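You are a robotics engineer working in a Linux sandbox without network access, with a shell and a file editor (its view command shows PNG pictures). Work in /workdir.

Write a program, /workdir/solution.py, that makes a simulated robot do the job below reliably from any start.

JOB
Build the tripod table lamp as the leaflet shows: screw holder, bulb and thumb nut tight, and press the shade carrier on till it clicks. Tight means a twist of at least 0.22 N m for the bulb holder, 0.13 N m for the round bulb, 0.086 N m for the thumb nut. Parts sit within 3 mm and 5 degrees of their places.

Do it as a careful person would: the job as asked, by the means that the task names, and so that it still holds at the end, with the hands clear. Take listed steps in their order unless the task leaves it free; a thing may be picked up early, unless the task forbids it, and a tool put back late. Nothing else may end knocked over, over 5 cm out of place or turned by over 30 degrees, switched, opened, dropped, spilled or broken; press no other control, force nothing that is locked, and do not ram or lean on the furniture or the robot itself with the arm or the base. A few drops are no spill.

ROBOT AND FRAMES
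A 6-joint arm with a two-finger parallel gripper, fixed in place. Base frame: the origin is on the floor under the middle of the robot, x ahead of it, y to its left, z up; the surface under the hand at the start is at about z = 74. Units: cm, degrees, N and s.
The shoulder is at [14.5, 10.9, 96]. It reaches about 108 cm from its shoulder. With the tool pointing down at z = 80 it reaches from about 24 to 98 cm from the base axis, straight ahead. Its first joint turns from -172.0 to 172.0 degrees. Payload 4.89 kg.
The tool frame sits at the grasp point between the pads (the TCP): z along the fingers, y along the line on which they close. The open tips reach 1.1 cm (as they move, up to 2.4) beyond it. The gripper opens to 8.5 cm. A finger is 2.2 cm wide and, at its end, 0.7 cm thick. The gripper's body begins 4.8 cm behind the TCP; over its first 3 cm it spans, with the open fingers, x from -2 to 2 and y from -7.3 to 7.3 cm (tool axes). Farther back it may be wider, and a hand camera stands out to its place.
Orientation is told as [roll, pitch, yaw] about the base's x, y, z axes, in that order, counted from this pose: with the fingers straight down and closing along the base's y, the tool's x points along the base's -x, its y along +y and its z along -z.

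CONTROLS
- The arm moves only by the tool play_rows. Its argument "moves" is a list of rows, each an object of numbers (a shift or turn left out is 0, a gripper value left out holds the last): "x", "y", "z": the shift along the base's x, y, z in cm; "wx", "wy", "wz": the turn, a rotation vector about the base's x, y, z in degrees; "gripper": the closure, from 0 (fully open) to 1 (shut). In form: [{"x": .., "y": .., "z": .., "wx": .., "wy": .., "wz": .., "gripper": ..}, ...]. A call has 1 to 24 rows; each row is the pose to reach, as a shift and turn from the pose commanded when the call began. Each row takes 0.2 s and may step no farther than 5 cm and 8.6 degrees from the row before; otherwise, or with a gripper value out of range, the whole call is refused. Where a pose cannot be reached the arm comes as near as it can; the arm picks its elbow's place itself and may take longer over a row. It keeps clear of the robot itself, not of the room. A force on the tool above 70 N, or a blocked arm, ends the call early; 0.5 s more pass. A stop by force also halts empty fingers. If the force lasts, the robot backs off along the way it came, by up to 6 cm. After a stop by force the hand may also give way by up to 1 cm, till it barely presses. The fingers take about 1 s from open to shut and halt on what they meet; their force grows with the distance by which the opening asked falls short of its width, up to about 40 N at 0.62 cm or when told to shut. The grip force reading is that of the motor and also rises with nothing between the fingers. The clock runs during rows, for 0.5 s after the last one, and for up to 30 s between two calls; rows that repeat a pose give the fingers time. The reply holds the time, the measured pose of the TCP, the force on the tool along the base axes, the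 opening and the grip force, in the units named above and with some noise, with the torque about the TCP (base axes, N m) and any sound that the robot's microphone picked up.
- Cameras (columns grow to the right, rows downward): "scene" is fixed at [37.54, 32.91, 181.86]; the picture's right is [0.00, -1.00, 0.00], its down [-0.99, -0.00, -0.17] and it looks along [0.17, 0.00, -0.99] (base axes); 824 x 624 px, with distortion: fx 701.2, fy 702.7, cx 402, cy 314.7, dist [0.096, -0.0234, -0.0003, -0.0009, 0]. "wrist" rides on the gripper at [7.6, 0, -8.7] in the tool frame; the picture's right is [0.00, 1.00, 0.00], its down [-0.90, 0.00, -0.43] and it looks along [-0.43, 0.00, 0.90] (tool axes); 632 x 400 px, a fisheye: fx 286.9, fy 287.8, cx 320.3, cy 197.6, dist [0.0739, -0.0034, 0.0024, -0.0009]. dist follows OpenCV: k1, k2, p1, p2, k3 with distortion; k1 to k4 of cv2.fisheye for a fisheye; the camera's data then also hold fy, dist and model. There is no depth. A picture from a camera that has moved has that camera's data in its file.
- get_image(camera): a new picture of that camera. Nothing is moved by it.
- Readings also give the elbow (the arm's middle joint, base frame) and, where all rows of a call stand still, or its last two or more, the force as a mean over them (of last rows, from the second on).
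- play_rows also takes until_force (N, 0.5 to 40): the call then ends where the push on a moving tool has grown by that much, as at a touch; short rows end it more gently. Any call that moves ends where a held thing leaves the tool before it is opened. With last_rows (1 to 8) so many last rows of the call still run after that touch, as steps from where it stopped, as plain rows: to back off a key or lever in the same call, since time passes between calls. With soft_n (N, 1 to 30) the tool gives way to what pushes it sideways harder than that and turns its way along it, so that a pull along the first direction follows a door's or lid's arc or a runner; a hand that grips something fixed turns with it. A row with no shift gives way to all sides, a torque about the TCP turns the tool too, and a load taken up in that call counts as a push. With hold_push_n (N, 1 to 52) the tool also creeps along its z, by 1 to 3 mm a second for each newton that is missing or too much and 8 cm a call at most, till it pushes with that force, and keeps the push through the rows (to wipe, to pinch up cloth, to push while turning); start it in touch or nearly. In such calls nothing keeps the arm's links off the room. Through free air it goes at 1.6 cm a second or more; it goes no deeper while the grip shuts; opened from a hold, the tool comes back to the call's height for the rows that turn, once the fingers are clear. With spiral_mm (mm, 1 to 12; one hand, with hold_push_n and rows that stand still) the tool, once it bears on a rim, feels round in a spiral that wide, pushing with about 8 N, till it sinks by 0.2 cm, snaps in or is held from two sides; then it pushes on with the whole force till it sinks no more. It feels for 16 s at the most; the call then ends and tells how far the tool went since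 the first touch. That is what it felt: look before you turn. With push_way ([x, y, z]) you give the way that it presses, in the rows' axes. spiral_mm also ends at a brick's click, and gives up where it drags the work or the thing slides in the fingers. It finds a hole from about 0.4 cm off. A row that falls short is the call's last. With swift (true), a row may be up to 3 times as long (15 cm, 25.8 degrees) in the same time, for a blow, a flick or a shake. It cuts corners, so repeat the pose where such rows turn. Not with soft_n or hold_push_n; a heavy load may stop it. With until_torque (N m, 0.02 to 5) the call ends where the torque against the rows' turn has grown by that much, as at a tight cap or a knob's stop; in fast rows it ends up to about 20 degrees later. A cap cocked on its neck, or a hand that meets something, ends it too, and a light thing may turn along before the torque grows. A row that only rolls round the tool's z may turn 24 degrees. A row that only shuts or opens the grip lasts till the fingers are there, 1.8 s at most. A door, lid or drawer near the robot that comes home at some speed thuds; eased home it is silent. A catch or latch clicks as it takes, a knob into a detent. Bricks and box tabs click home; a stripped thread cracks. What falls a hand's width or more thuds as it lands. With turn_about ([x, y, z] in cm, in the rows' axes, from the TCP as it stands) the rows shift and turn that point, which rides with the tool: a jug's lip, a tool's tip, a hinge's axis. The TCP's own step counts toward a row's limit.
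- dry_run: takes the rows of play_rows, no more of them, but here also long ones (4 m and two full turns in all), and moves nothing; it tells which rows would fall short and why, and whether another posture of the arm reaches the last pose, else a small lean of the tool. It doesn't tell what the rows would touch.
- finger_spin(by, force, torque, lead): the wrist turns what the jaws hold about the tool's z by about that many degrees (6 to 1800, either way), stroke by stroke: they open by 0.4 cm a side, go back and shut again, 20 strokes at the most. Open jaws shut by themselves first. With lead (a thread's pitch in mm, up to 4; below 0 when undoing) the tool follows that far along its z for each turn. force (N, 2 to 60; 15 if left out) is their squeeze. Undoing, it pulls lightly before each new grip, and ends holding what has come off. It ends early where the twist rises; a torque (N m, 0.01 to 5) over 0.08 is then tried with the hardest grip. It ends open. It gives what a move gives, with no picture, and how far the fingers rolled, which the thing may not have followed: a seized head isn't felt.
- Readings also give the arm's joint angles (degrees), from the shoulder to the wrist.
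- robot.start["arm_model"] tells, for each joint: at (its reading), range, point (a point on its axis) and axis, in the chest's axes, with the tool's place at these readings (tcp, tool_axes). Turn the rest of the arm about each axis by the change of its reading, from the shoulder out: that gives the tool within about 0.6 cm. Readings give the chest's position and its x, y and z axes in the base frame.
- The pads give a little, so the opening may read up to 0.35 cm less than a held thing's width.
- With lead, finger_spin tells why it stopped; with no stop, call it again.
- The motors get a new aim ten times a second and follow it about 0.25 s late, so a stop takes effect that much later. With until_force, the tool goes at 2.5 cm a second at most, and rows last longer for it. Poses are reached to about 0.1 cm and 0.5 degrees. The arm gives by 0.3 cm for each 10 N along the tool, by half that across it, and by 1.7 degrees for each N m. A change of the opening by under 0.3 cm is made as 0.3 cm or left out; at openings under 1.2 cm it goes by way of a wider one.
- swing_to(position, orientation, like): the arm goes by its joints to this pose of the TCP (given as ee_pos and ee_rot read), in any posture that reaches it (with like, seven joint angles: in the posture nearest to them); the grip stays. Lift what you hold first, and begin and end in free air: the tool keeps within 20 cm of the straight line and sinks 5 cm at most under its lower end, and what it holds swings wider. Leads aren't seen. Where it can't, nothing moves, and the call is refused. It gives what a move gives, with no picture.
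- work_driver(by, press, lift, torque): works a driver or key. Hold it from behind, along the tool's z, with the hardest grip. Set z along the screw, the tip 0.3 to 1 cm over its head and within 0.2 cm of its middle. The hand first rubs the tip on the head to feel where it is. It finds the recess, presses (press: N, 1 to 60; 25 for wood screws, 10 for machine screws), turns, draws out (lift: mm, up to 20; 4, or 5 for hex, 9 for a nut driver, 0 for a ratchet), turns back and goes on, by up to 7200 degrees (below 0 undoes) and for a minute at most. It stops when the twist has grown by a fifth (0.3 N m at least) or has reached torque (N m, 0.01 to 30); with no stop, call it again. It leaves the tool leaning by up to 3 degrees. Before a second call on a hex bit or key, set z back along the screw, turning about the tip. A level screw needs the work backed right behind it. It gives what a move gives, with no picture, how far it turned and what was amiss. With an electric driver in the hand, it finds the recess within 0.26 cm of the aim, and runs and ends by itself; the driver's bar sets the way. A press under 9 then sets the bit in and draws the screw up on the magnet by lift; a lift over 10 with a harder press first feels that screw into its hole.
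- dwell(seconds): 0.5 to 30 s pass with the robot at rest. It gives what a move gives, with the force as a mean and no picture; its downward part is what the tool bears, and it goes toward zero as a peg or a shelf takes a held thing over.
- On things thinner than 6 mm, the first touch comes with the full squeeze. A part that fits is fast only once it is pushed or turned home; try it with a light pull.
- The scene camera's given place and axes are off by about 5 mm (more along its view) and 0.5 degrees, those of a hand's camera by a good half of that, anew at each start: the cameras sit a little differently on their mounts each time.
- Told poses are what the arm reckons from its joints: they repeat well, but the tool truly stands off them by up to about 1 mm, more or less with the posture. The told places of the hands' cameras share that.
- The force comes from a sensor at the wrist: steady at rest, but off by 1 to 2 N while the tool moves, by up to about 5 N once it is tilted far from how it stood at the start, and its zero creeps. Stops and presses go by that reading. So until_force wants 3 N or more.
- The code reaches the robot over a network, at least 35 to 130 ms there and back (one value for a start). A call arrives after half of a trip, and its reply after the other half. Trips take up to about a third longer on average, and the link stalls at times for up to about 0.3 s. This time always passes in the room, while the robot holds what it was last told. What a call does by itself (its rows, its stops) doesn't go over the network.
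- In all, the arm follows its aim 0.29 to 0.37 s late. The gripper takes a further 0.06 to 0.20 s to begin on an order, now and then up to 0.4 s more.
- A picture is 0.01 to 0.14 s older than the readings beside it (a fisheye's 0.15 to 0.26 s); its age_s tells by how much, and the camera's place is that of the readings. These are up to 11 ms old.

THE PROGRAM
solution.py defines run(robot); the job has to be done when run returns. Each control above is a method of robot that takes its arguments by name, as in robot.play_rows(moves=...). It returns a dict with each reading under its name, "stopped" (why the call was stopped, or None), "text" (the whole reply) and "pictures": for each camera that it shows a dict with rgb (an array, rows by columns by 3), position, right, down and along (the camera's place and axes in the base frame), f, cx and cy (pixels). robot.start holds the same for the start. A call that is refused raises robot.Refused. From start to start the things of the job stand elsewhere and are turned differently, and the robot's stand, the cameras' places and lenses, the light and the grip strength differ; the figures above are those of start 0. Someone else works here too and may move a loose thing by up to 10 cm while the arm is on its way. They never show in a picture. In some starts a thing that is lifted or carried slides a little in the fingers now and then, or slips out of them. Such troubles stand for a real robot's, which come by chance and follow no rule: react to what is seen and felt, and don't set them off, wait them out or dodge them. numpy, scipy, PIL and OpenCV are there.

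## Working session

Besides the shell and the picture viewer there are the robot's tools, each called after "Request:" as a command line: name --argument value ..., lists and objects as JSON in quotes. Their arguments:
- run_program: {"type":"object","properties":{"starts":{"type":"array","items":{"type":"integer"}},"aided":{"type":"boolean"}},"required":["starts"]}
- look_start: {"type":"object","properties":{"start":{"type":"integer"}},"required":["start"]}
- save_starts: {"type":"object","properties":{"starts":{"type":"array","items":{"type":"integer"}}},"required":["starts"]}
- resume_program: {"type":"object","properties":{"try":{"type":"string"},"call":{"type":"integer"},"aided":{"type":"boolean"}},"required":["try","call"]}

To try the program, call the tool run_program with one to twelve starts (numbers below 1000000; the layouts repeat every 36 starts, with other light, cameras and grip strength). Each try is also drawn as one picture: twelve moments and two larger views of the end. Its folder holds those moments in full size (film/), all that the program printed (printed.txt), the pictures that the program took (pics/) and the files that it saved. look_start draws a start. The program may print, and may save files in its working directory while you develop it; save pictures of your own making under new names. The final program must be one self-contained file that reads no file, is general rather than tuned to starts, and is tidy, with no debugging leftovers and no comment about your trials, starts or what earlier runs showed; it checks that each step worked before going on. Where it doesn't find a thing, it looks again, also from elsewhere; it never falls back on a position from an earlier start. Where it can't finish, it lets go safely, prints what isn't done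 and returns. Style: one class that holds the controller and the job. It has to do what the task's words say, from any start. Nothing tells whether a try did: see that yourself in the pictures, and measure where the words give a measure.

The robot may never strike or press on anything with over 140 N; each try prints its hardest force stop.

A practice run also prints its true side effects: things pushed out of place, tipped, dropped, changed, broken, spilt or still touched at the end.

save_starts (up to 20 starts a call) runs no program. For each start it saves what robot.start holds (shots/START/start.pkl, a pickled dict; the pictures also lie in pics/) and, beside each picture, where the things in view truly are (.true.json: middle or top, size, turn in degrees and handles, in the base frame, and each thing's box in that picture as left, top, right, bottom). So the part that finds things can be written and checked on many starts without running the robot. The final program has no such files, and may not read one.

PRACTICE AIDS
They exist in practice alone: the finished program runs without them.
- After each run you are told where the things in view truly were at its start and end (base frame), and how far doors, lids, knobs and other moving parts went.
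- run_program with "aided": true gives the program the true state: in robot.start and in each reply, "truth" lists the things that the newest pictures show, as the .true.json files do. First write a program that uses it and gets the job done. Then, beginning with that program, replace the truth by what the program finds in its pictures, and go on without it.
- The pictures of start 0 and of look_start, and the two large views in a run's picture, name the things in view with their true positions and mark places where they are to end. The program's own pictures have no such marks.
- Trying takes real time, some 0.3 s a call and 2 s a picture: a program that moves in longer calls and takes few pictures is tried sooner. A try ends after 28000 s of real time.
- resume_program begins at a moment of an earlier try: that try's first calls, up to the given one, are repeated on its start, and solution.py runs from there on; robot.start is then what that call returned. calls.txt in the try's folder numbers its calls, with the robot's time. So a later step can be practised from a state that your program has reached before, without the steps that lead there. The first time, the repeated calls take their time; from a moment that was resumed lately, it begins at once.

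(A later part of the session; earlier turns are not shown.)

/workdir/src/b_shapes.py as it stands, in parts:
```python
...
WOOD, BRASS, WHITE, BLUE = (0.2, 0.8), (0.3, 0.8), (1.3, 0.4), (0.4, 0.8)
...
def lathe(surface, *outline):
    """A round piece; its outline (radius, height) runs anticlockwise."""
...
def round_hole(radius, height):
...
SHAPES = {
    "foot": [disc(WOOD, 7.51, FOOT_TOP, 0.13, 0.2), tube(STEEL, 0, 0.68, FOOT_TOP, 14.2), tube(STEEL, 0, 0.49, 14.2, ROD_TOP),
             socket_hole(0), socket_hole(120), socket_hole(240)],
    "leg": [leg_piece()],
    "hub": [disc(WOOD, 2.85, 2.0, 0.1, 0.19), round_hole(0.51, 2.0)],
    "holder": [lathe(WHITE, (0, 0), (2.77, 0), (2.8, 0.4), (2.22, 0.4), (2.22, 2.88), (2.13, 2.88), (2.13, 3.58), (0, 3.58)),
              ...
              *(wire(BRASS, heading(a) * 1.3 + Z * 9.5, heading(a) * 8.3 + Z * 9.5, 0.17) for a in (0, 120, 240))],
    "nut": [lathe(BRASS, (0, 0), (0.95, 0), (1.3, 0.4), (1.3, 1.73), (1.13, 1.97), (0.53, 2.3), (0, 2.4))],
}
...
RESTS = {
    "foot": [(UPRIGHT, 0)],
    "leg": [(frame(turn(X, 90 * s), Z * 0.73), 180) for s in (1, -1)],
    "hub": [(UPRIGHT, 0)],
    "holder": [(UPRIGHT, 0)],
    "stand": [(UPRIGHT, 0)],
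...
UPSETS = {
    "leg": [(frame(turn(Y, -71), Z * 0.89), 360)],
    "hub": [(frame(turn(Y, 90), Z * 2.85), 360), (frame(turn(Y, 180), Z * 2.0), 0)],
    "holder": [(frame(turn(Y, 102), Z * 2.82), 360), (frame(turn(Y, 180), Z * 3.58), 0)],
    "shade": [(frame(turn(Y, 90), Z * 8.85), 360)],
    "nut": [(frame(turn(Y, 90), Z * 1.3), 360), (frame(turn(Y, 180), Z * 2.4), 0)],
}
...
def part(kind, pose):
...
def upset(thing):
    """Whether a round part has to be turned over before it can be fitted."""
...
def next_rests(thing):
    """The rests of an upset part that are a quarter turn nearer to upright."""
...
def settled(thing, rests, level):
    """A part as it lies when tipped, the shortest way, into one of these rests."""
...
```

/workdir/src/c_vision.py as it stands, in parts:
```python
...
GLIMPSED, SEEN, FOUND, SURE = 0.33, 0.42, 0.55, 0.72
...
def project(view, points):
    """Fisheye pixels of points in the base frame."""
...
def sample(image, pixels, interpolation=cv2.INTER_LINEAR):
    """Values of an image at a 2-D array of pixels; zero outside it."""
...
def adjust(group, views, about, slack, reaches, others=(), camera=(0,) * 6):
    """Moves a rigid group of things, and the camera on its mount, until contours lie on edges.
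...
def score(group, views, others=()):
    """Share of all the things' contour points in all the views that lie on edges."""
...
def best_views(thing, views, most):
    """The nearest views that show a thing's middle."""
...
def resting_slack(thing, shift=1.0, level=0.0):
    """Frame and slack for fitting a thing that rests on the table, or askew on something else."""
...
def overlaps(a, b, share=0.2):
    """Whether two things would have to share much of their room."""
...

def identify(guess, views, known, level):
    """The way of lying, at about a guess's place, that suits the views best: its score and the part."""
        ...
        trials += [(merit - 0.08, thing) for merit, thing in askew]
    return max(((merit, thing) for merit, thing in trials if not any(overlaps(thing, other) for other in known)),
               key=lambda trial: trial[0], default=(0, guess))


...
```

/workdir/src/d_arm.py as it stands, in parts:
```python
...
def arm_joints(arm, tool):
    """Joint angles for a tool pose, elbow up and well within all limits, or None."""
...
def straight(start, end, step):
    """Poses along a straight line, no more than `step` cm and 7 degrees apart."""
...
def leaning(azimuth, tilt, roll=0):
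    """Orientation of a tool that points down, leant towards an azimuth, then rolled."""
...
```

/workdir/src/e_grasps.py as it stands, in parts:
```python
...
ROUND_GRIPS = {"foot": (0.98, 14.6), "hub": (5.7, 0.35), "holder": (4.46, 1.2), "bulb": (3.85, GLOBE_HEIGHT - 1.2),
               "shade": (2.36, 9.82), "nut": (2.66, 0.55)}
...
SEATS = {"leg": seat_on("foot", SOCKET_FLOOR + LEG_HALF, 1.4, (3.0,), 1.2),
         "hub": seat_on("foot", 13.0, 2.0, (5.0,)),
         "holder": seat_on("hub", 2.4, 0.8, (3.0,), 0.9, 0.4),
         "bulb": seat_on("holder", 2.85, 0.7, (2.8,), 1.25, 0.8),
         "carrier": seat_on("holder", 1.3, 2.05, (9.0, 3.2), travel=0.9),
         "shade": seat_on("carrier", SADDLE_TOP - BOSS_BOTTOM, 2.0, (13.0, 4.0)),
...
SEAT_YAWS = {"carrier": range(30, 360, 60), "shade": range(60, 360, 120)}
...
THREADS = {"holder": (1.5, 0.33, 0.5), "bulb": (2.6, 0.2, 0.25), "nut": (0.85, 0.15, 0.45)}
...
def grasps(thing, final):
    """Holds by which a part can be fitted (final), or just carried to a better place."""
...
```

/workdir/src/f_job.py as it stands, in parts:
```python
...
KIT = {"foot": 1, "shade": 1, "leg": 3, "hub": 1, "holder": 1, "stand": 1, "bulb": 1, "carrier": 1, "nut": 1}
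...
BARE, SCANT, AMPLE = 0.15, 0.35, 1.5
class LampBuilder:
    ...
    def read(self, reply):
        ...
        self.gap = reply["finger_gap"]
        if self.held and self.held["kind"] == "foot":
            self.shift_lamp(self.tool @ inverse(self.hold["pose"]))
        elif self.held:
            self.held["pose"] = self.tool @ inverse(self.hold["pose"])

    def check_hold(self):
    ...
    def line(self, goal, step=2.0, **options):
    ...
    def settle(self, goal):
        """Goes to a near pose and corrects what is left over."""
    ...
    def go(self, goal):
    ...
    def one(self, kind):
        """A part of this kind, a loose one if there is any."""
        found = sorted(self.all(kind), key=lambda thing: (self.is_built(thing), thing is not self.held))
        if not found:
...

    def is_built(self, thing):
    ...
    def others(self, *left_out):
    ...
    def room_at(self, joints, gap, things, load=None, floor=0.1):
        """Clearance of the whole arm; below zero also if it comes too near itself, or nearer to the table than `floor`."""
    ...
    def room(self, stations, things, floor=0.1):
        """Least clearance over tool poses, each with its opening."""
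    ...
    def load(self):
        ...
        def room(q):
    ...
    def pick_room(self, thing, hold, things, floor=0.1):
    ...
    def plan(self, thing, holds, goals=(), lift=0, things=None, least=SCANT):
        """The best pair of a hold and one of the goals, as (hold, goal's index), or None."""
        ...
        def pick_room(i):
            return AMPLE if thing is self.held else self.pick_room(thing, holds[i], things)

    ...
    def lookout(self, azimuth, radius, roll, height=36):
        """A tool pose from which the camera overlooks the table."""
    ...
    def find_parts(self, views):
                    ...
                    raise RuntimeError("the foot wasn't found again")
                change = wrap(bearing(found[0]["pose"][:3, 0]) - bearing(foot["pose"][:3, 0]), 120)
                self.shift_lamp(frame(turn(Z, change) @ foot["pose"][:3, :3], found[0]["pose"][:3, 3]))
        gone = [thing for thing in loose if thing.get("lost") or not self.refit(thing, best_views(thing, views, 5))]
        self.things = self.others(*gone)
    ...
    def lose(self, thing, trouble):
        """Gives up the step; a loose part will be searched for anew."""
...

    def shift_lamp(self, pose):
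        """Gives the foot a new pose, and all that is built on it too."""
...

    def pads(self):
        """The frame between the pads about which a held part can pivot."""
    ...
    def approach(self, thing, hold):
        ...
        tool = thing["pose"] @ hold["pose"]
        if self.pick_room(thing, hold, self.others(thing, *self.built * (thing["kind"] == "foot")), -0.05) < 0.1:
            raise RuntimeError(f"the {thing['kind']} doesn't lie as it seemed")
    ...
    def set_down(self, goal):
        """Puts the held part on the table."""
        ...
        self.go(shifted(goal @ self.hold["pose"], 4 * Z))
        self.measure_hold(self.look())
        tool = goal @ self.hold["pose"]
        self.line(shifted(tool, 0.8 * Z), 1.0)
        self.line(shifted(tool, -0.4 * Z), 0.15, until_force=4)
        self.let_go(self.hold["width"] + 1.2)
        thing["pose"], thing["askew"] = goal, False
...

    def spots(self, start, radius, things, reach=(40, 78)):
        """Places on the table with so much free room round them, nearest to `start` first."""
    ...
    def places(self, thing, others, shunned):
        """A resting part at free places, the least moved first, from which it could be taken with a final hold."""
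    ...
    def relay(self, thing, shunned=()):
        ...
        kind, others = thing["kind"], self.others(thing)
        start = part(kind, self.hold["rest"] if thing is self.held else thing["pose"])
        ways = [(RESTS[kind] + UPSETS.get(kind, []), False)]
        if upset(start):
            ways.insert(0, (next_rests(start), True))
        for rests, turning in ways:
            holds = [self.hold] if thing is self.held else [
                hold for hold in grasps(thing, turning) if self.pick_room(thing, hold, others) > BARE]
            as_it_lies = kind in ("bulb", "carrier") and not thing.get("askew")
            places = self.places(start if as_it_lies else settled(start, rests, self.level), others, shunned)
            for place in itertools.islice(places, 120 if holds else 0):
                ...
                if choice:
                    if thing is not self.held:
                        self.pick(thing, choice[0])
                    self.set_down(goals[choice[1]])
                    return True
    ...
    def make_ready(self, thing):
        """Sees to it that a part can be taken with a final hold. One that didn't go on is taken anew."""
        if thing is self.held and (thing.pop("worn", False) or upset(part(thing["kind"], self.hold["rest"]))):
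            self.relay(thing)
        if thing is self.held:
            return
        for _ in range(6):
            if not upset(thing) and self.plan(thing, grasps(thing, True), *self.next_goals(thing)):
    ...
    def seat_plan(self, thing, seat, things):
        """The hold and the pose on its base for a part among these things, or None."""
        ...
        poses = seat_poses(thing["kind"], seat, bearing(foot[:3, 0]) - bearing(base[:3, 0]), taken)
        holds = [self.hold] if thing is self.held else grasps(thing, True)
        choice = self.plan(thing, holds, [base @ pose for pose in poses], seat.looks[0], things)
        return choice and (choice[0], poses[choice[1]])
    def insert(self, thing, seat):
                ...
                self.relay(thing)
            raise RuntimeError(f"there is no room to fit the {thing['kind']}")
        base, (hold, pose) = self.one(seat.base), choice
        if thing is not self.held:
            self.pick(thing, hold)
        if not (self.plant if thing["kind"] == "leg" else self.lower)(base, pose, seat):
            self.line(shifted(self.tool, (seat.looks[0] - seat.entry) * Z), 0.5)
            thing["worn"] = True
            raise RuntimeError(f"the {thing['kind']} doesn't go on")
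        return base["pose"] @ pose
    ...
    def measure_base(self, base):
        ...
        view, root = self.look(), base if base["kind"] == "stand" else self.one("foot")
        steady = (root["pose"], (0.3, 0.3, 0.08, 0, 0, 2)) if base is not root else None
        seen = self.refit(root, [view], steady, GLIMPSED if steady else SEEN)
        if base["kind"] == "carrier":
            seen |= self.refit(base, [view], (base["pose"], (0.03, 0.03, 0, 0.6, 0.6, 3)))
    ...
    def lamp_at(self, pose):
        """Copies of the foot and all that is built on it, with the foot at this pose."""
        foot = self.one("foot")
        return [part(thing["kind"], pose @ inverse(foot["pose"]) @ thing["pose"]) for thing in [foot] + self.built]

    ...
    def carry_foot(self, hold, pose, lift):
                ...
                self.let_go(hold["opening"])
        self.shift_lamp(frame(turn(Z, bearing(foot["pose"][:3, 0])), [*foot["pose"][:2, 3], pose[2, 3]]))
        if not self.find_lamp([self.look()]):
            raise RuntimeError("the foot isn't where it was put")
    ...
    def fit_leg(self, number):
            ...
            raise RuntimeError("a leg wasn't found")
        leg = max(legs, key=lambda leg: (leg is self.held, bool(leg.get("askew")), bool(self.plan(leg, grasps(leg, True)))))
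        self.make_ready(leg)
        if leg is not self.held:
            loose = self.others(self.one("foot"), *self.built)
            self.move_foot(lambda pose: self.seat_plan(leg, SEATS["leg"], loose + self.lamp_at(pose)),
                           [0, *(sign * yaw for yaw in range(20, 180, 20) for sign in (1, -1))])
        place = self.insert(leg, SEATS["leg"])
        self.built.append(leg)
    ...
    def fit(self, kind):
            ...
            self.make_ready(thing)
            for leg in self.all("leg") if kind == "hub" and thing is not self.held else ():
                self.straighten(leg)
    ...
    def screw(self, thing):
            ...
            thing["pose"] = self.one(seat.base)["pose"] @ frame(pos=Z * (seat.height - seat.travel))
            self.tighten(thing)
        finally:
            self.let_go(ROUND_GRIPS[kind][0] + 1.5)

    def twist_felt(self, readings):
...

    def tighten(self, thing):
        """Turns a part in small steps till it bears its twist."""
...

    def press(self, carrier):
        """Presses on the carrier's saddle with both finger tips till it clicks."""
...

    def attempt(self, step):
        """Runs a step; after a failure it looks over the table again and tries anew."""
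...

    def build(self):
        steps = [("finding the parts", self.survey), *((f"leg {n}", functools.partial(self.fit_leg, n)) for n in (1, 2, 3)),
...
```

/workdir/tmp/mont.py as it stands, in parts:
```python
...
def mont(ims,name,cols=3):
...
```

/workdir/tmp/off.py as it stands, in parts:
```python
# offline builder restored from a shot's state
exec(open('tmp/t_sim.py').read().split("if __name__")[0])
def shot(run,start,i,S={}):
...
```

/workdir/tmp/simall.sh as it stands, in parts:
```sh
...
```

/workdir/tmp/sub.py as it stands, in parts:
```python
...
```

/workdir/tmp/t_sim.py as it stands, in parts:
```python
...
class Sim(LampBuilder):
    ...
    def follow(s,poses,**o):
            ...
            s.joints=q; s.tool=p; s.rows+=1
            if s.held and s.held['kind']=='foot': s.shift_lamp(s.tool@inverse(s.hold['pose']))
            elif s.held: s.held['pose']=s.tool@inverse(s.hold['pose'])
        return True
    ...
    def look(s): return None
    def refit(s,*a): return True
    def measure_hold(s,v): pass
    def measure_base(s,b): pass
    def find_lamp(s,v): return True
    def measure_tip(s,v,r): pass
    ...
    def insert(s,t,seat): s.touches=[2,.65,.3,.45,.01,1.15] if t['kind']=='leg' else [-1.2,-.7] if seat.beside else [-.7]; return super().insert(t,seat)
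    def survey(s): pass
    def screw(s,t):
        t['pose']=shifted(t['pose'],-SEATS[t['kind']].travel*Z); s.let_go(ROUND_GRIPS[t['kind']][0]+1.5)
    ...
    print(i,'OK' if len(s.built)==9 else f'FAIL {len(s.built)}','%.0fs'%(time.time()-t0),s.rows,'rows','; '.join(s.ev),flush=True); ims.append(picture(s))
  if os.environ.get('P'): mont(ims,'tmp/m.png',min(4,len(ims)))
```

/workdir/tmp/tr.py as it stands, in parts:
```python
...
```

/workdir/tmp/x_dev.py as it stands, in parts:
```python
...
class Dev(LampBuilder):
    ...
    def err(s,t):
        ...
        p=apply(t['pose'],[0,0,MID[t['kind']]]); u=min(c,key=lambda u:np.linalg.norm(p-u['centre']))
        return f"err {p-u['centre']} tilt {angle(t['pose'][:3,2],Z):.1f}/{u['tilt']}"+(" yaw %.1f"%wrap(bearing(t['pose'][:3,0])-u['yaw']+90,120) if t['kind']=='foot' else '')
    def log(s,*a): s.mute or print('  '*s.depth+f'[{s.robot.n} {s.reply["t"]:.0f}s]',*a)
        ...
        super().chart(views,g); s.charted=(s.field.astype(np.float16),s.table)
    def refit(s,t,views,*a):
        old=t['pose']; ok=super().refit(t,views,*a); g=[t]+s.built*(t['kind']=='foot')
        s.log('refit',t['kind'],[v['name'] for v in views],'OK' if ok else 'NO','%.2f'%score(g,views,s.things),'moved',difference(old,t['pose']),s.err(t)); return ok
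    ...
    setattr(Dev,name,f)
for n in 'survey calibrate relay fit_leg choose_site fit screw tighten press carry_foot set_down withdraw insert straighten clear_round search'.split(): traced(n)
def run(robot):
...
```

```bash
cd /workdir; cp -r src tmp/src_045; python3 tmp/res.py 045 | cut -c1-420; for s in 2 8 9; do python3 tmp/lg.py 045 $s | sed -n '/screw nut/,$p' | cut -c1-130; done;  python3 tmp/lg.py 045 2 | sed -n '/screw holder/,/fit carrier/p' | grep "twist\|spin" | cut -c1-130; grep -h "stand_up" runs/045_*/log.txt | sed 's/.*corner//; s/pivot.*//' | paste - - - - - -
```

```text
2 S leg leg foo leg bul hub hol bul car sha nut The lamp is built.
4 S leg leg leg v foo leg bul*3 foo hub hol bul car*3 sha nut The lamp is built.
5 S leg foo leg leg v foo leg bul*3 foo hub hol bul car sha nut The lamp is built.
6 S <the foot isn't where it was seen> S leg leg foo foo leg bul*3 foo hub hol*3 bul car sha nut The lamp is built.
8 S leg foo leg <the leg isn't between the fingers> S ? foo leg foo leg bul hub hol bul car sha nut The lamp is built.
9 S leg foo leg foo leg bul*3 foo hub hol bul car sha*3 nut The lamp is built.
13 S leg leg leg bul foo hub hol bul car sha nut v nut The lamp is built.
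33 S leg foo leg foo <the foot slipped out of the fingers> S foo leg bul*3 car v foo hub hol bul car*3 sha <the shade slipped out of the fingers> S ? sha nut <the nut slipped out of the fingers> S ? nut v nut <the nut doesn't go on>*28 S <the nut slipped out of the fingers> S ? nut <the nut slipped out of the fingers> S ? nut v nut The lamp is built.
 581 screw nut
 [582] finger_spin {fingers rolled: 1060.0, strokes: 7} gap 4.04
 [583] finger_spin {fingers rolled: 900.0, strokes: 6} gap 3.93
 [584] finger_spin {stopped: TWIST, fingers rolled: 205.0, strokes: 4} gap 3.93
 584 tighten nut
 591 twist -.016 q6 -60 F [-.1, .5, -.1]
 601 twist .040 q6 -40 F [-.9, .2, 7.8]
 606 twist .058 q6 -35 F [-.1, .2, 7.2]
 611 twist .090 q6 -30 F [.2, .5, 7.9]
 616 twist .102 q6 -25 F [-.5, -.1, 7.4]
 621 twist .110 q6 -20 F [-.5, .1, 8.3]
 626 twist .108 q6 -15 F [-1.0, -.2, 6.9]
 631 twist .110 q6 -10 F [-.8, .2, 7.4]
 636 twist .092 q6 -5 F [1.8, 1.1, 5.6]
 641 twist .100 q6 -0 F [.0, -.1, 5.8]
 646 twist .098 q6 5 F [-.6, .5, 5.9]
 651 twist .117 q6 10 F [-.4, .6, 6.2]
 656 twist .113 q6 15 F [-.7, .0, 6.5]
 661 twist .128 q6 20 F [.0, .0, 6.5]
 666 twist .125 q6 25 F [-.4, -.9, 6.4]
 671 twist .122 q6 30 F [-.1, .0, 6.8]
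 676 twist .120 q6 35 F [-.4, .4, 6.8]
 681 twist .140 q6 40 F [-.4, -.5, 6.6]
683 withdraw
The lamp is built.
real 700 s cpu 34 s mem 286 MB

 666 screw nut
 [667] finger_spin {fingers rolled: 1040.0, strokes: 7} gap 3.96
 [668] finger_spin {fingers rolled: 900.0, strokes: 6} gap 3.96
 [669] finger_spin {stopped: TWIST, fingers rolled: 229.0, strokes: 4} gap 3.96
 669 tighten nut
 676 twist .010 q6 -60 F [.3, 1.5, .8]
 689 twist .077 q6 -25 F [1.9, .0, 5.7]
 694 twist .095 q6 -20 F [1.1, 1.5, 6.4]
 699 twist .103 q6 -15 F [2.7, 2.0, 6.4]
 704 twist .105 q6 -10 F [3.2, 1.8, 6.6]
 709 twist .125 q6 -5 F [1.8, .2, 3.9]
 714 twist .115 q6 0 F [.7, .9, 4.9]
 719 twist .122 q6 5 F [2.6, 1.5, 4.5]
 724 twist .122 q6 10 F [1.9, .3, 3.8]
 729 twist .125 q6 15 F [1.5, .0, 4.0]
 734 twist .117 q6 20 F [1.7, .3, 4.4]
 739 twist .128 q6 25 F [1.7, .5, 4.6]
 744 twist .105 q6 30 F [2.2, .0, 4.9]
 749 twist .143 q6 35 F [2.1, .0, 4.9]
 754 twist .125 q6 40 F [1.8, .4, 5.0]
 759 twist .138 q6 45 F [2.2, .5, 5.0]
 764 twist .125 q6 50 F [2.1, .9, 5.0]
 769 twist .122 q6 55 F [1.1, .9, 5.2]
 774 twist .120 q6 60 F [1.7, .2, 5.6]
 784 twist -.002 q6 -60 F [.2, 1.0, .5]
 791 twist .138 q6 -55 F [-.1, .3, 9.8]
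 796 twist .122 q6 -50 F [-.2, .6, 7.7]
 801 twist .117 q6 -45 F [-.1, .2, 7.5]
 806 twist .117 q6 -40 F [.0, .8, 7.3]
 811 twist .133 q6 -35 F [-.2, .7, 7.4]
 816 twist .102 q6 -30 F [.1, 1.3, 6.1]
 823 twist .125 q6 -15 F [.2, 1.2, 4.0]
 828 twist .130 q6 -10 F [.2, .9, 4.7]
 833 twist .143 q6 -5 F [.3, 1.5, 5.5]
 838 twist .145 q6 0 F [.5, 1.2, 5.1]
 843 twist .150 q6 5 F [.1, .9, 5.5]
845 withdraw
The lamp is built.
real 874 s cpu 52 s mem 294 MB

 629 screw nut
 [630] finger_spin {fingers rolled: 1050.0, strokes: 7} gap 4.03
 [631] finger_spin {fingers rolled: 900.0, strokes: 6} gap 4.03
 [632] finger_spin {stopped: TWIST, fingers rolled: 201.0, strokes: 4} gap 3.96
 632 tighten nut
 639 twist -.028 q6 -60 F [-1.0, -.7, 1.2]
 647 twist .035 q6 -51 F [-1.1, -1.1, 9.5]
 653 twist .070 q6 -40 F [-.7, -.9, 10.5]
 658 twist .090 q6 -36 F [-1.3, -1.1, 9.6]
 663 twist .080 q6 -30 F [-.7, -1.6, 10.1]
 668 twist .115 q6 -26 F [.6, 1.4, 9.3]
 673 twist .090 q6 -21 F [.6, .3, 10.2]
 678 twist .113 q6 -16 F [-.1, -1.5, 9.8]
 683 twist .120 q6 -10 F [-.6, -1.9, 10.2]
 688 twist .113 q6 -6 F [.2, .2, 10.2]
 693 twist .095 q6 -1 F [-.8, -1.6, 10.5]
 698 twist .120 q6 4 F [-.8, -2.1, 9.9]
 703 twist .128 q6 9 F [.3, .1, 9.1]
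705 withdraw
The lamp is built.
real 755 s cpu 41 s mem 292 MB

 [348] finger_spin {fingers rolled: 1050.0, strokes: 7} gap 6.47
 [349] finger_spin {stopped: TWIST, fingers rolled: 40.0, strokes: 2} gap 6.47
 356 twist -.004 q6 -60 F [.0, 1.0, .7]
 366 twist .253 q6 -46 F [-1.2, -.6, 10.8]
 371 twist .350 q6 -43 F [-1.5, -.6, 10.4]
 [407] finger_spin {fingers rolled: 1050.0, strokes: 7} gap 5.43
 [408] finger_spin {stopped: TWIST, fingers rolled: 1.0, strokes: 2} gap 5.43
 415 twist -.020 q6 -60 F [-.2, .8, -.5]
 427 twist .133 q6 -43 F [-2.1, .7, 6.5]
 433 twist .158 q6 -38 F [-.7, 1.1, 6.2]
 438 twist .155 q6 -36 F [-.5, 1.3, 6.0]
 443 twist .155 q6 -33 F [-1.7, .4, 6.1]
 448 twist .135 q6 -30 F [-1.1, .6, 6.3]
 453 twist .133 q6 -28 F [-.2, .8, 4.5]
 461 twist .168 q6 -18 F [.4, 1.3, 2.7]
 466 twist .227 q6 -16 F [-.2, .8, 2.6]
 [-0.02  0.03  1.19] 	 [ 0.06 -0.03  1.17] 	 [ 0.04 -0.01  1.13] 	 [ 0.12 -0.01  1.1 ] 	 [ 0.02 -0.    1.17] 	 [ 0.03 -0.09  1.19] 
 [0.03 0.02 1.13] 	 [ 0.24 -0.04  1.19] 	 [ 0.11 -0.04  1.18] 	 [0.24 0.03 1.02] 	 [0.26 0.1  0.88] 	 [ 0.3  -0.07  1.09] 
 [-0.   -0.02  1.12] 	 [ 0.19 -0.01  1.1 ] 	 [ 0.24 -0.03  1.22] 	 [ 0.08 -0.01  1.07] 	 [0.03 0.05 1.21] 	 [ 0.05 -0.04  1.14] 
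 [0.11 0.04 1.12] 	 [ 0.11 -0.03  1.05] 	 [ 0.1  -0.02  1.17] 	 [ 0.05 -0.02  1.2 ] 	 [ 0.05 -0.    1.2 ] 	 [ 0.11 -0.03  1.23] 
```

```bash
cd /workdir && python3 tmp/lg.py 045 33 | sed -n '/fit nut/,$p' | grep -v "twist\|finger_spin\|short, left" | cut -c1-150 | head -64; python3 tmp/lg.py 045 33 | grep -B7 -A6 "foot slipped" | cut -c1-150; grep -A16 -m1 "calibrate" runs/045_start6/log.txt | cut -c1-120 | head -5; python3 tmp/tr.py 045 6 foot | head -3; python3 tmp/tr.py 045 33 nut
```

```text
745 fit nut
 745 insert nut
 745 pick nut [20. 67. 74.] cost .00 q [67. 42. 90. 132. 90. 7.]
 748 refit nut [90] OK .87 moved [-.02 .02 . . . .] err [-.07 -.03 .] tilt .0/0
 [755] play_rows {stopped: stopped in row 6: the held thing left the tool} gap .0
Trouble: the nut slipped out of the fingers.
[755 1564s] survey
814 fit nut
 814 relay nut
 814 pick nut [18. 71. 75.] cost .67 q [73. 46. 84. 132. 96. -57.]
 818 refit nut [109] OK .87 moved [.03 -.09 .32 .68 .52 2.52] err [-.24 -.03 .45] tilt 48.2/141
 824 held gap 2.69 F [.6, .0, -1.6]
 824 set_down
 827 hold nut 110 .49 -> .85 (45) in tool [.02 .09 .13 -. -. .02] err [-.23 -.1 .23] tilt .1/170
 833 refit nut [111] OK .81 moved [.35 .79 . . . .] err [.1 .49 .] tilt .0/180
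 833 insert nut
 833 pick nut [17. 73. 74.] cost .00 q [71. 47. 80. 127. 90. 3.]
 836 refit nut [112] OK .55 moved [-.17 -.28 . . . .] err [-.07 .21 .] tilt .0/180
 843 held gap 2.69 F [.3, .0, -2.0]
 847 refit foot [113] OK .73 moved [. -. .02 . . .42] err [-.13 . .04] tilt .0/0 yaw 6.4
 847 refit shade [113] OK .91 moved [-. -.02 . .25 .04 -.15] err [-.01 .02 -.01] tilt .9/1
 847 hold nut 113 .68 -> .73 (40) in tool [.08 .07 -.1 -. -. .] err [.03 .1 .06] tilt .8/179
 sinks z 101.49
 854 refit foot [114] OK .77 moved [-.02 .01 .02 . . .16] err [-.15 .01 .06] tilt .0/0 yaw 6.6
 854 refit shade [114] OK .92 moved [-. -.01 -. -.01 .01 -.11] err [-.04 .02 .01] tilt .9/1
 854 tip rise -.09 114 .66 -> .59 (41) moved [.05 .05 -.06] err [.09 .11 .04] tilt .8/179
 sinks(27) z 101.43 101.42 101.44 101.41 .. 101.43 101.40 101.40
Trouble: the nut doesnt go on.
[1014 1969s] survey
Trouble: the nut slipped out of the fingers.
[1033 1995s] survey
1096 fit nut
 1096 relay nut
 1096 pick nut [86. -23. 75.] cost .57 q [-19. 55. 86. 176. 108. 24.]
 1101 refit nut [139] OK .92 moved [-.04 .04 .13 -.66 -.57 -1.07] err [-.08 .06 -.06] tilt 91.7/90
 [1107] play_rows {stopped: stopped in row 6: the held thing left the tool} gap .0
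Trouble: the nut slipped out of the fingers.
[1107 2161s] survey
1169 fit nut
 1169 relay nut
 1169 pick nut [86. -23. 75.] cost .57 q [-19. 55. 86. 175. 108. 25.]
 1174 refit nut [158] OK .91 moved [-.07 .05 .14 -.69 -.59 -1.48] err [-.16 .07 -.04] tilt 91.3/90
 1180 held gap 2.59 F [-1.0, .6, -1.6]
 1180 set_down
 1184 hold nut 159 .73 -> .93 (37) in tool [-.05 .11 .01 . . .11] err [-.12 .11 -.01] tilt .2/1
 1190 refit nut [160] OK .92 moved [.05 -.04 . . . .] err [-.07 .06 .] tilt .0/0
 1190 insert nut
 1190 pick nut [85. -22. 74.] cost .00 q [-25. 57. 60. 117. 90. 5.]
 1194 refit nut [161] OK .92 moved [.01 -.05 . . . .] err [-.06 .01 .] tilt .0/0
 1201 held gap 2.59 F [.2, -.4, -2.5]
 1206 refit foot [162] OK .67 moved [-.02 -.02 .02 . . -.02] err [-.12 .04 .04] tilt .0/0 yaw 6.4
 1206 refit shade [162] OK .90 moved [-.01 -.03 . -.73 -. .23] err [-.02 -.02 -.] tilt .6/1
 1206 hold nut 162 .35 -> .71 (38) in tool [. .05 .16 -. -.02 .] err [-.1 -.04 .06] tilt .6/1
 sinks z 101.45
 1215 refit foot [163] OK .75 moved [.02 .01 -.01 . . -.] err [-.11 .05 .03] tilt .0/0 yaw 6.4
 1215 refit shade [163] OK .92 moved [-. -. . -.09 -.01 .04] err [-.01 -. -.01] tilt .6/1
 1215 tip rise -.07 163 .55 -> .55 (38) moved [.04 -. -.06] err [-.08 -.04 -.02] tilt .9/1
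 sinks z 101.22
 1224 centre [-.09 -.06 -.19 -.09 -.7 .]
 1224 screw nut
 1227 tighten nut
1316 withdraw
The lamp is built.
real 1264 s cpu 144 s mem 403 MB
 167 refit leg [27] OK .66 moved [-.16 .05 -.03 . -1.03 -1.83] err [-.06 -.07 -.12] tilt 1.0/179
167 fit_leg
 167 carry_foot 1.8
 167 pick foot [32. 78. 74.] cost .00 q [62. 51. 51. 102. 90. -56.]
 170 refit foot [28] OK .54 moved [.04 .08 .01 . . .93] err [-.07 .05 -.08] tilt .0/0 yaw .0
 [177] play_rows {stopped: stopped in row 3: the held thing left the tool} gap .0
 177 short, left [.07 -.07 . .05 -.09 -.] q [62.1 49.7 50. 100.1 89.7 -56.9] F [-.3, .0, .7] T [.0, -.04, .01] stopped in row 3: the held thing left t
Trouble: the foot slipped out of the fingers.
[177 365s] survey
224 fit_leg
 224 carry_foot 1.8
 224 pick foot [32. 78. 74.] cost .00 q [62. 50. 52. 102. 90. -56.]
 228 refit foot [43] OK .54 moved [.05 -.07 -.17 -. . .82] err [-.05 -.12 -.07] tilt .5/0 yaw .5
 235 held gap .96 F [-.1, .3, -13.4]
  [46 101s] calibrate
Trouble: the foot isn't where it was seen.
[65 134s] survey
  [111 236s] calibrate
  [133 274s] refit foot ['37', '36', '40', '39', '34'] OK 0.96 moved [ 0.    0.   -0.01  0.    0.    0.01] err [ 0.03  0
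0 3 [8.7, 59.2, 82.1] 40.0 0
14 49 [4.4, 64.8, 82.1] 40.0 0
48 241 [4.0, 64.0, 82.1] -73.0 0
0 3 [20.5, 67.2, 75.2] -16.0 0
91 759 [17.2, 71.7, 75.3] 70.0 141
110 827 [17.1, 72.1, 78.8] 10.0 170
111 833 [17.2, 72.1, 75.2] 11.0 180
113 847 [41.6, 38.4, 104.7] -20.0 179
114 854 [41.7, 38.2, 103.1] -20.0 179
115 1017 [21.7, 43.3, 108.3] 13.0 174
116 1020 [38.5, 32.6, 108.3] -11.0 174
117 1023 [49.3, 15.7, 108.3] -37.0 174
118 1026 [51.9, -4.1, 108.3] -62.0 174
119 1029 [67.2, -10.9, 110.2] 13.0 174
120 1032 [68.1, 2.3, 110.3] -134.0 174
121 1038 [84.9, -22.0, 75.4] 40.0 90
159 1184 [84.8, -22.1, 79.2] -105.0 1
162 1206 [41.8, 38.4, 104.5] -37.0 1
163 1215 [41.8, 38.5, 103.1] -37.0 1
```

```bash
cd /workdir && for s in 33 2 4 5 6 8 9 13; do echo -n "$s: "; grep -E "refit foot|find_lamp|\] (choose_site|fit [a-z]+|survey)" runs/045_start$s/log.txt | sed -E 's/.*find_lamp.* yaw (\S+)$/F\1/; s/.*refit foot.* yaw (\S+)$/\1/; s/.*\] fit (...).*/\1/; s/.*\] (.)(urvey|hoose_site).*/\U\1/; s/.*refit foot.*/?/' | tr '\n' ' '; echo; done
cat > tmp/dbg1.py <<'E'
exec(open('tmp/off.py').read())
ims=[]
for i in (90,105,106,107,109,111,112,135,136,139,160,161):
    v,st=shot('045',33,i); tr=[u for u in v['truth'] if 'nut' in u['name']]
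    if not tr: continue
    p=project(v,np.array(tr[0]['centre'])); r=286*2.3/np.linalg.norm(v['pose'][:3,3]-tr[0]['centre']); k=130/r
    im=cv2.warpAffine(v['rgb'][:,:,::-1].copy(),np.array([[k,0,130-k*p[0]],[0,k,130-k*p[1]]]),(260,260),flags=cv2.INTER_CUBIC); im=cv2.convertScaleAbs(im,alpha=1.5); cv2.putText(im,'%d t%d'%(i,tr[0]['tilt']),(3,15),0,.5,(0,0,255),1); ims.append(im)
mont(ims,'tmp/m.png',6)
E
python3 tmp/dbg1.py
```

```text
33: S 0.4 0.3 0.3 F0.3 -0.9 0.0 S -0.4 0.5 F0.9 0.2 C 1.0 F0.6 hub 0.8 0.7 0.1 -0.1 hol -0.3 -0.2 bul -0.1 0.1 car 0.6 1.8 sha S 4.2 sha 6.6 6.0 nut S 6.0 nut 6.4 6.6 S S 6.4 nut S 6.4 nut 6.4 6.4 
2: S -0.5 -0.6 -0.6 -0.7 F-0.5 -0.5 C hub 0.7 -0.9 -0.2 0.0 hol -0.2 -0.4 bul -0.7 -0.8 car 0.2 -2.4 sha -1.0 -3.9 nut -3.6 -3.6 
4: S 0.1 0.4 0.1 -0.9 F-0.9 -1.5 C -1.7 F-1.1 hub -0.5 0.2 -8.4 -0.2 hol 0.3 -0.1 bul -0.5 -0.3 car 0.4 -1.4 sha -1.0 -1.2 nut -1.3 -1.5 
5: S -0.2 -0.2 -0.2 F0.3 0.3 0.3 F-0.2 -1.4 C 0.1 F0.1 hub 0.3 -0.0 -0.2 0.1 hol -0.4 -0.1 bul -0.9 -7.5 car -7.5 -9.7 sha -11.4 -11.7 nut -11.7 -11.7 
6: S S -0.1 -0.1 -0.1 -0.0 F0.4 0.4 F0.2 -0.4 C 0.6 F1.5 hub 0.9 -2.0 0.3 0.4 hol -0.2 -0.3 bul -0.9 -0.6 car -0.5 -3.1 sha -2.7 -2.4 nut -2.5 -2.5 
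8: S 0.0 -0.1 -0.0 F-0.2 S -0.6 -0.2 F-0.1 -0.6 -0.7 F0.4 0.0 C hub 0.1 1.1 1.0 0.2 hol 0.4 -0.1 bul -0.8 -0.2 car 0.1 -4.3 sha -4.0 -3.9 nut -3.9 -3.7 
9: S 0.0 0.0 -0.1 F0.7 0.5 -0.7 F0.0 -1.2 C 0.5 F0.9 hub 0.7 0.2 2.4 1.4 hol 0.5 0.3 bul 0.0 -0.3 car -1.5 1.3 sha 0.6 0.8 nut 0.7 0.6 
13: S -0.2 -0.4 -0.2 -1.1 C -1.0 F-1.9 hub -2.4 -3.4 -2.1 -1.7 hol -0.3 -0.5 bul -0.7 -0.7 car 0.3 -2.1 sha -1.3 -1.6 nut -1.7 -1.6 
```

View /workdir/tmp/m.png

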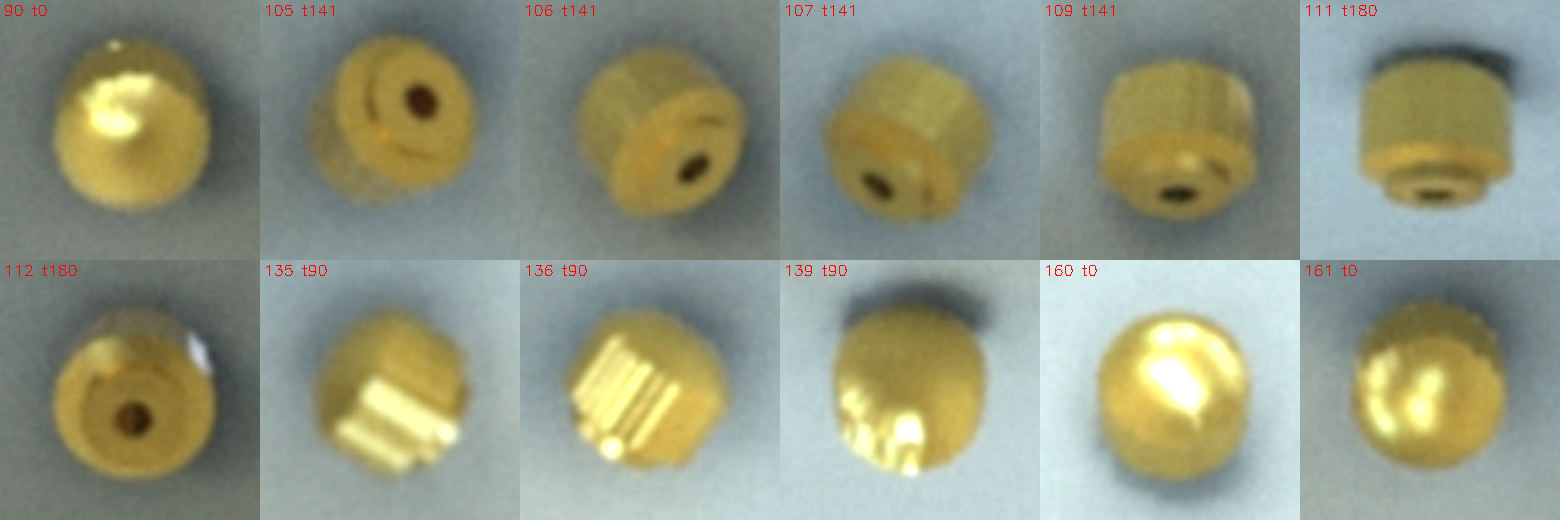

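```bash
cd /workdir && cat > tmp/a.py <<'E'
exec(open('tmp/sub.py').read())
sub('b','''    "nut": [lathe(BRASS, (0, 0), (0.95, 0), (1.3, 0.4), (1.3, 1.73), (1.13, 1.97), (0.53, 2.3), (0, 2.4))],''',
'''    "nut": [lathe(BRASS, (0, 0), (0.9, 0), (0.92, 0.25), (1.3, 0.42), (1.3, 1.73), (1.13, 1.97), (0.53, 2.3), (0, 2.4)),
            round_hole(0.29, 0)],''')
sub('b','''"nut": [(frame(turn(Y, 90), Z * 1.3), 360), (frame(turn(Y, 180), Z * 2.4), 0)],''','''"nut": [(frame(turn(Y, 90), Z * 1.3), 360), (frame(turn(Y, 141), Z * 2.23), 360), (frame(turn(Y, 180), Z * 2.4), 0)],''')
sub('c','''def identify(guess''','''def hole_evidence(thing, views):
    """Above zero if a part's holes show dark where they face the camera, below zero if they don't."""
    contrasts = []
    for (piece, _, ring), view in itertools.product(SHAPES[thing["kind"]], views):
        middle = ring.mean(0)
        if piece == "mark" and unit(apply(inverse(thing["pose"]), view["pose"][:3, 3]) - middle)[2] * np.sign(middle[2] - 0.1) > 0.35:
            rings = apply(thing["pose"], [middle + size * (ring - middle) for size in (0.4, 1.8)])
            inside, outside = sample(view["channels"], project(view, rings))[..., 0].mean(1)
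            contrasts.append(0.85 - inside / max(outside, 0.05))
    return 0.25 * np.clip(np.mean(contrasts or [0]), -0.5, 0.5)


def identify(guess''')
sub('c','''    return max(((merit, thing) for merit, thing in trials if not any(overlaps(thing, other) for other in known)),
               key=lambda trial: trial[0], default=(0, guess))''','''    return max(((merit + hole_evidence(thing, views), thing) for merit, thing in trials
                if not any(overlaps(thing, other) for other in known)), key=lambda trial: trial[0], default=(0, guess))''')
# put / find_turn
sub('f','''        if self.held and self.held["kind"] == "foot":
            self.shift_lamp(self.tool @ inverse(self.hold["pose"]))
        elif self.held:
            self.held["pose"] = self.tool @ inverse(self.hold["pose"])
''','''        if self.held:
            self.put(self.held, self.tool @ inverse(self.hold["pose"]))
''')
between('f','    def shift_lamp(self','    def pads(self','''    def group(self, thing):
        """A thing and what moves with it: the foot carries all that is built."""
        return [thing] + self.built * (thing["kind"] == "foot")

    def put(self, thing, pose):
        """Notes a thing's new pose."""
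        change = pose @ inverse(thing["pose"])
        for member in self.group(thing):
            member["pose"] = change @ member["pose"]
        thing["pose"] = pose

    def refit(self, thing, views, freedom=None, least=SEEN):
        """Measures anew where a thing is; False if the views don't show it there."""
        start, group = thing["pose"], self.group(thing)
        if not freedom and thing["kind"] == "foot":
            freedom = start, (0.4, 0.4, 0.08, 0, 0, 10 * (len(self.built) < KIT["leg"]))
        adjust(group, views, *(freedom or resting_slack(thing, 0.5)), (0.5, 0.35, 0.25, 0.15, 0.12), self.things)
        if any(score(members, views, self.things) > least for members in ([thing], group)):
            return True
        self.put(thing, start)
        return False

    def find_turn(self, thing, views, shift):
        """Measures anew a thing with three legs or spokes that may have turned by any angle."""
        start, trials = thing["pose"], []
        for yaw in range(-56, 60, 8):
            self.put(thing, start @ frame(turn(Z, yaw)))
            if self.refit(thing, views, (thing["pose"], (shift, shift, 0.08, 0, 0, 8))):
                trials.append((score(self.group(thing), views, self.things) - abs(yaw) / 3000, thing["pose"]))
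        self.put(thing, max(trials, key=lambda trial: trial[0], default=(0, start))[1])
        return bool(trials)

''')
sub('f','''                change = wrap(bearing(found[0]["pose"][:3, 0]) - bearing(foot["pose"][:3, 0]), 120)
                self.shift_lamp(frame(turn(Z, change) @ foot["pose"][:3, :3], found[0]["pose"][:3, 3]))
''','''                self.put(foot, frame(foot["pose"][:3, :3], found[0]["pose"][:3, 3]))
                self.find_turn(foot, best_views(foot, views, 4), 0.4)
''')
sub('f','''        self.shift_lamp(frame(turn(Z, bearing(foot["pose"][:3, 0])), [*foot["pose"][:2, 3], pose[2, 3]]))
        if not self.find_lamp([self.look()]):''','''            self.put(foot, frame(turn(Z, bearing(foot["pose"][:3, 0])), [*foot["pose"][:2, 3], pose[2, 3]]))
        if not self.find_turn(foot, [self.look()], 0.4):''')
sub('f','self.others(thing, *self.built * (thing["kind"] == "foot"))','self.others(*self.group(thing))')
sub('f','''for thing in [foot] + self.built]''','''for thing in self.group(foot)]''')
sub('f','''        steady = (root["pose"], (0.3, 0.3, 0.08, 0, 0, 2)) if base is not root else None
        seen = self.refit(root, [view], steady, GLIMPSED if steady else SEEN)
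''','''        seen = self.refit(root, [view], least=SEEN if base is root else GLIMPSED)
''')
# put back instead of worn
sub('f','''            if thing is self.held:
                self.relay(thing)
            raise RuntimeError(f"there is no room to fit the {thing['kind']}")''','''            self.put_back()
            raise RuntimeError(f"there is no room to fit the {thing['kind']}")''')
sub('f','''            thing["worn"] = True
            raise RuntimeError(f"the {thing['kind']} doesn't go on")''','''            self.put_back()
            self.lose(thing, "doesn't go on")''')
sub('f','''        """Sees to it that a part can be taken with a final hold. One that didn't go on is taken anew."""
        if thing is self.held and (thing.pop("worn", False) or upset(part(thing["kind"], self.hold["rest"]))):
            self.relay(thing)
        if thing is self.held:
            return
        for _ in range(6):''','''        """Sees to it that a part can be taken with a final hold."""
        for _ in range(6):''')
sub('f','''        start = part(kind, self.hold["rest"] if thing is self.held else thing["pose"])
        ways = [(RESTS[kind] + UPSETS.get(kind, []), False)]
        if upset(start):
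            ways.insert(0, (next_rests(start), True))
        for rests, turning in ways:
            holds = [self.hold] if thing is self.held else [
                hold for hold in grasps(thing, turning) if self.pick_room(thing, hold, others) > BARE]
''','''        ways = [(RESTS[kind] + UPSETS.get(kind, []), False)]
        if upset(thing):
            ways.insert(0, (next_rests(thing), True))
        for rests, turning in ways:
            holds = [hold for hold in grasps(thing, turning) if self.pick_room(thing, hold, others) > BARE]
''')
sub('f','self.places(start if as_it_lies else settled(start, rests, self.level)','self.places(thing if as_it_lies else settled(thing, rests, self.level)')
sub('f','''                    if thing is not self.held:
                        self.pick(thing, choice[0])
''','''                    self.pick(thing, choice[0])
''')
sub('f','''        holds = [self.hold] if thing is self.held else grasps(thing, True)
        choice = self.plan(thing, holds, [base''','''        choice = self.plan(thing, grasps(thing, True), [base''')
sub('f','''            self.put_back()
            raise RuntimeError(f"there is no room to fit''','''            raise RuntimeError(f"there is no room to fit''')
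sub('f','''        if thing is not self.held:
            self.pick(thing, hold)
''','''        self.pick(thing, hold)
''')
sub('f','return AMPLE if thing is self.held else self.pick_room(thing, holds[i], things)','return self.pick_room(thing, holds[i], things)')
sub('f','key=lambda thing: (self.is_built(thing), thing is not self.held))','key=self.is_built)')
sub('f','(leg is self.held, bool(leg.get("askew"))','(bool(leg.get("askew"))')
sub('f','''        if leg is not self.held:
            loose = self.others(self.one("foot"), *self.built)
            self.move_foot(lambda pose: self.seat_plan(leg, SEATS["leg"], loose + self.lamp_at(pose)),
                           [0, *(sign * yaw for yaw in range(20, 180, 20) for sign in (1, -1))])
''','''        loose = self.others(self.one("foot"), *self.built)
        self.move_foot(lambda pose: self.seat_plan(leg, SEATS["leg"], loose + self.lamp_at(pose)), range(-160, 180, 20))
''')
sub('f','if kind == "hub" and thing is not self.held else ()','if kind == "hub" else ()')
sub('f','''        self.line(shifted(tool, 0.8 * Z), 1.0)
        self.line(shifted(tool, -0.4 * Z), 0.15, until_force=4)
''','''        self.feel(tool[:3, 3] - self.tool[:3, 3] - 0.4 * Z)
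''')
sub('f','''        self.measure_hold(self.look())
        tool = goal @ self.hold["pose"]
''','''        self.measure_hold(self.look())
        tool = goal @ self.hold["pose"]
        self.line(shifted(tool, 2 * Z), 1.0)
''')
sub('f','''    def spots(self''','''    def put_back(self):
        """Returns what the hand holds to where it was taken from."""
        if self.held:
            self.set_down(self.hold["rest"])

    def spots(self''')
between('f','    def attempt(self','    def build(self','''    def rise(self):
        """Lifts the hand straight up, as far as there is room."""
        poses = straight(self.tool, shifted(self.tool, max(self.level + 30 - self.tool[2, 3], 0) * Z), 3)
        self.follow(list(itertools.takewhile(
            lambda pose: self.room_at(arm_joints(self.arm, pose), self.gap, self.others(self.held), self.load()) > 0, poses)))

    def attempt(self, step):
        """Runs a step; after a failure it looks over the table again, empties the hand and tries anew."""
        for tries in range(12):
            try:
                if tries and step != self.survey:
                    self.rise()
                    self.survey()
                    self.put_back()
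                step()
                return True
            except (RuntimeError, self.robot.Refused) as trouble:
                print(f"Trouble: {trouble}.")
        return False

    def withdraw(self):
        """Puts down what the hand holds and lifts it clear of the table."""
        self.put_back()
        self.go(self.lookout(bearing(self.tool[:3, 3] - self.arm["base"]), 48, 0, 38))

''')
# line up
sub('f','''            self.tighten(thing)
        finally:''','''            self.tighten(thing)
            if kind == "nut":
                self.line_up(thing)
        finally:''')
between('f','    def tighten(self','    def press(self','''    def take_turn(self, thing):
        """Grips a screwed part anew with the wrist wound back and bears down on it; returns the idle twist."""
        width = ROUND_GRIPS[thing["kind"]][0]
        self.set_gap(width + 1.0)
        self.settle(frame(leaning(bearing(-self.tool[:3, 0]) + self.joints[5] + 60, 0), thing["grip"]))
        idle = self.twist_felt(5)
        self.grip(thing, width)
        self.line(shifted(self.tool, -THREADS[thing["kind"]][2] * Z))
        return idle

    def tighten(self, thing):
        """Turns a part in small steps till it bears its twist."""
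        kind, thing["grip"] = thing["kind"], self.tool[:3, 3]
        tight = THREADS[kind][1]
        for _ in range(4):
            idle = self.take_turn(thing)
            while self.joints[5] < 60:
                felt = self.reply["ft_torque"][2] - idle
                if felt > tight and self.twist_felt(4) - idle > tight:
                    return
                self.line(self.tool @ frame(turn(Z, 2.5 if felt > 0.6 * tight and kind != "nut" else 5)))
        raise RuntimeError(f"the {kind} doesn't get tight")

    def line_up(self, nut):
        """Turns the tight nut on, which takes shade and carrier along, till the spokes stand between the legs."""
        shade, foot = self.one("shade"), self.one("foot")
        for _ in range(8):
            if not self.find_turn(shade, [self.look()], 0.15):
                raise RuntimeError("the shade doesn't show")
            way = (bearing(shade["pose"][:3, 0]) - bearing(foot["pose"][:3, 0]) - SEAT_YAWS["shade"][0] + 3) % 120 - 3
            if way < 1.5:
                return
            if self.joints[5] + way > 75:
                self.take_turn(nut)
            way *= 0.85 if way > 10 else 1
            self.follow([self.tool @ frame(turn(Z, yaw)) for yaw in np.linspace(0, way, int(way / 3) + 2)[1:]])
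            self.put(shade, shade["pose"] @ frame(turn(Z, -way)))
        raise RuntimeError("the shade doesn't line up with the legs")

''')
sub('x',"def refit(s,t,views,*a):","def refit(s,t,views,*a,**k):")
sub('x','super().refit(t,views,*a)','super().refit(t,views,*a,**k)')
between('x',"    def find_lamp(s,v):","    mute=0","    def find_turn(s,f,v,k):\n        old=f['pose']; s.mute=1; r=super().find_turn(f,v,k); s.mute=0; s.log('find_turn',f['kind'],r,'%.2f'%score(s.group(f),v,s.things),difference(old,f['pose']),s.err(f)); return r\n")
sub('x',"if t['kind']=='foot' else '')","if t['kind']=='foot' else ' yaw %.1f'%wrap(bearing(t['pose'][:3,0])-u['yaw']+150,120) if t['kind']=='shade' else '')")
sub('x',"screw tighten press","screw tighten line_up press")
sub('tmp/t_sim.py',"def find_lamp(s,v): return True","def find_turn(s,*a): return True")
sub('tmp/t_sim.py',"""            if s.held and s.held['kind']=='foot': s.shift_lamp(s.tool@inverse(s.hold['pose']))
            elif s.held: s.held['pose']=s.tool@inverse(s.hold['pose'])""","""            if s.held: s.put(s.held,s.tool@inverse(s.hold['pose']))""")
sub('tmp/t_sim.py',"def refit(s,*a): return True","def refit(s,*a,**k): return True")
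sub('tmp/t_sim.py',"    def survey(s): pass","    def survey(s): pass\n    def set_down(s,g): s.touches=[-.4]; super().set_down(g)")
E
python3 tmp/a.py; grep -n "shift_lamp\|find_lamp\|worn" src/*.py; T=90 tmp/simall.sh 0 22
cat > tmp/dbg1.py <<'E'
exec(open('tmp/off.py').read())
np.set_printoptions(precision=2)
for idx,k in (([105,106,107,108],109),([135,136,137,138],139),([111],112),([90],90)):
    vs=[shot('045',33,i)[0] for i in idx]; s,v=at('045',33,k); n=s.one('nut'); t0=time.time()
    m,t=identify(dict(n),vs,s.others(n),74.); print(idx,'%.2f'%m,'tilt %.0f'%angle(t['pose'][:3,2],Z),'hole %.2f'%hole_evidence(t,vs),err(t,v['truth']),[u['tilt'] for u in v['truth'] if 'nut' in u['name']],'%.0fs'%(time.time()-t0))
E
python3 tmp/dbg1.py; ls runs/045_start2/ck_*
```

```text
0 OK 10s 1202 rows foot 0/-80; relay nut 5 t0; foot 5/0
22 OK 12s 1269 rows relay leg 0 t90; foot 0/-100; relay holder 17 t0; relay nut 22 t0; foot 24/0
[105, 106, 107, 108] 0.89 tilt 142 hole 0.10 [-0.13 -0.   -0.05] [141] 2s
[135, 136, 137, 138] 0.81 tilt 90 hole 0.00 [-0.07  0.01 -0.13] [90] 2s
[111] 0.00 tilt 0 hole 0.00 [0.1  0.49 0.  ] [180] 0s
[90] 0.01 tilt 180 hole 0.01 [-0.05 -0.05  0.  ] [0] 0s
runs/045_start2/ck_0.pkl
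runs/045_start2/ck_102.pkl
runs/045_start2/ck_144.pkl
runs/045_start2/ck_208.pkl
runs/045_start2/ck_242.pkl
runs/045_start2/ck_314.pkl
runs/045_start2/ck_373.pkl
runs/045_start2/ck_468.pkl
runs/045_start2/ck_518.pkl
runs/045_start2/ck_549.pkl
runs/045_start2/ck_62.pkl
```

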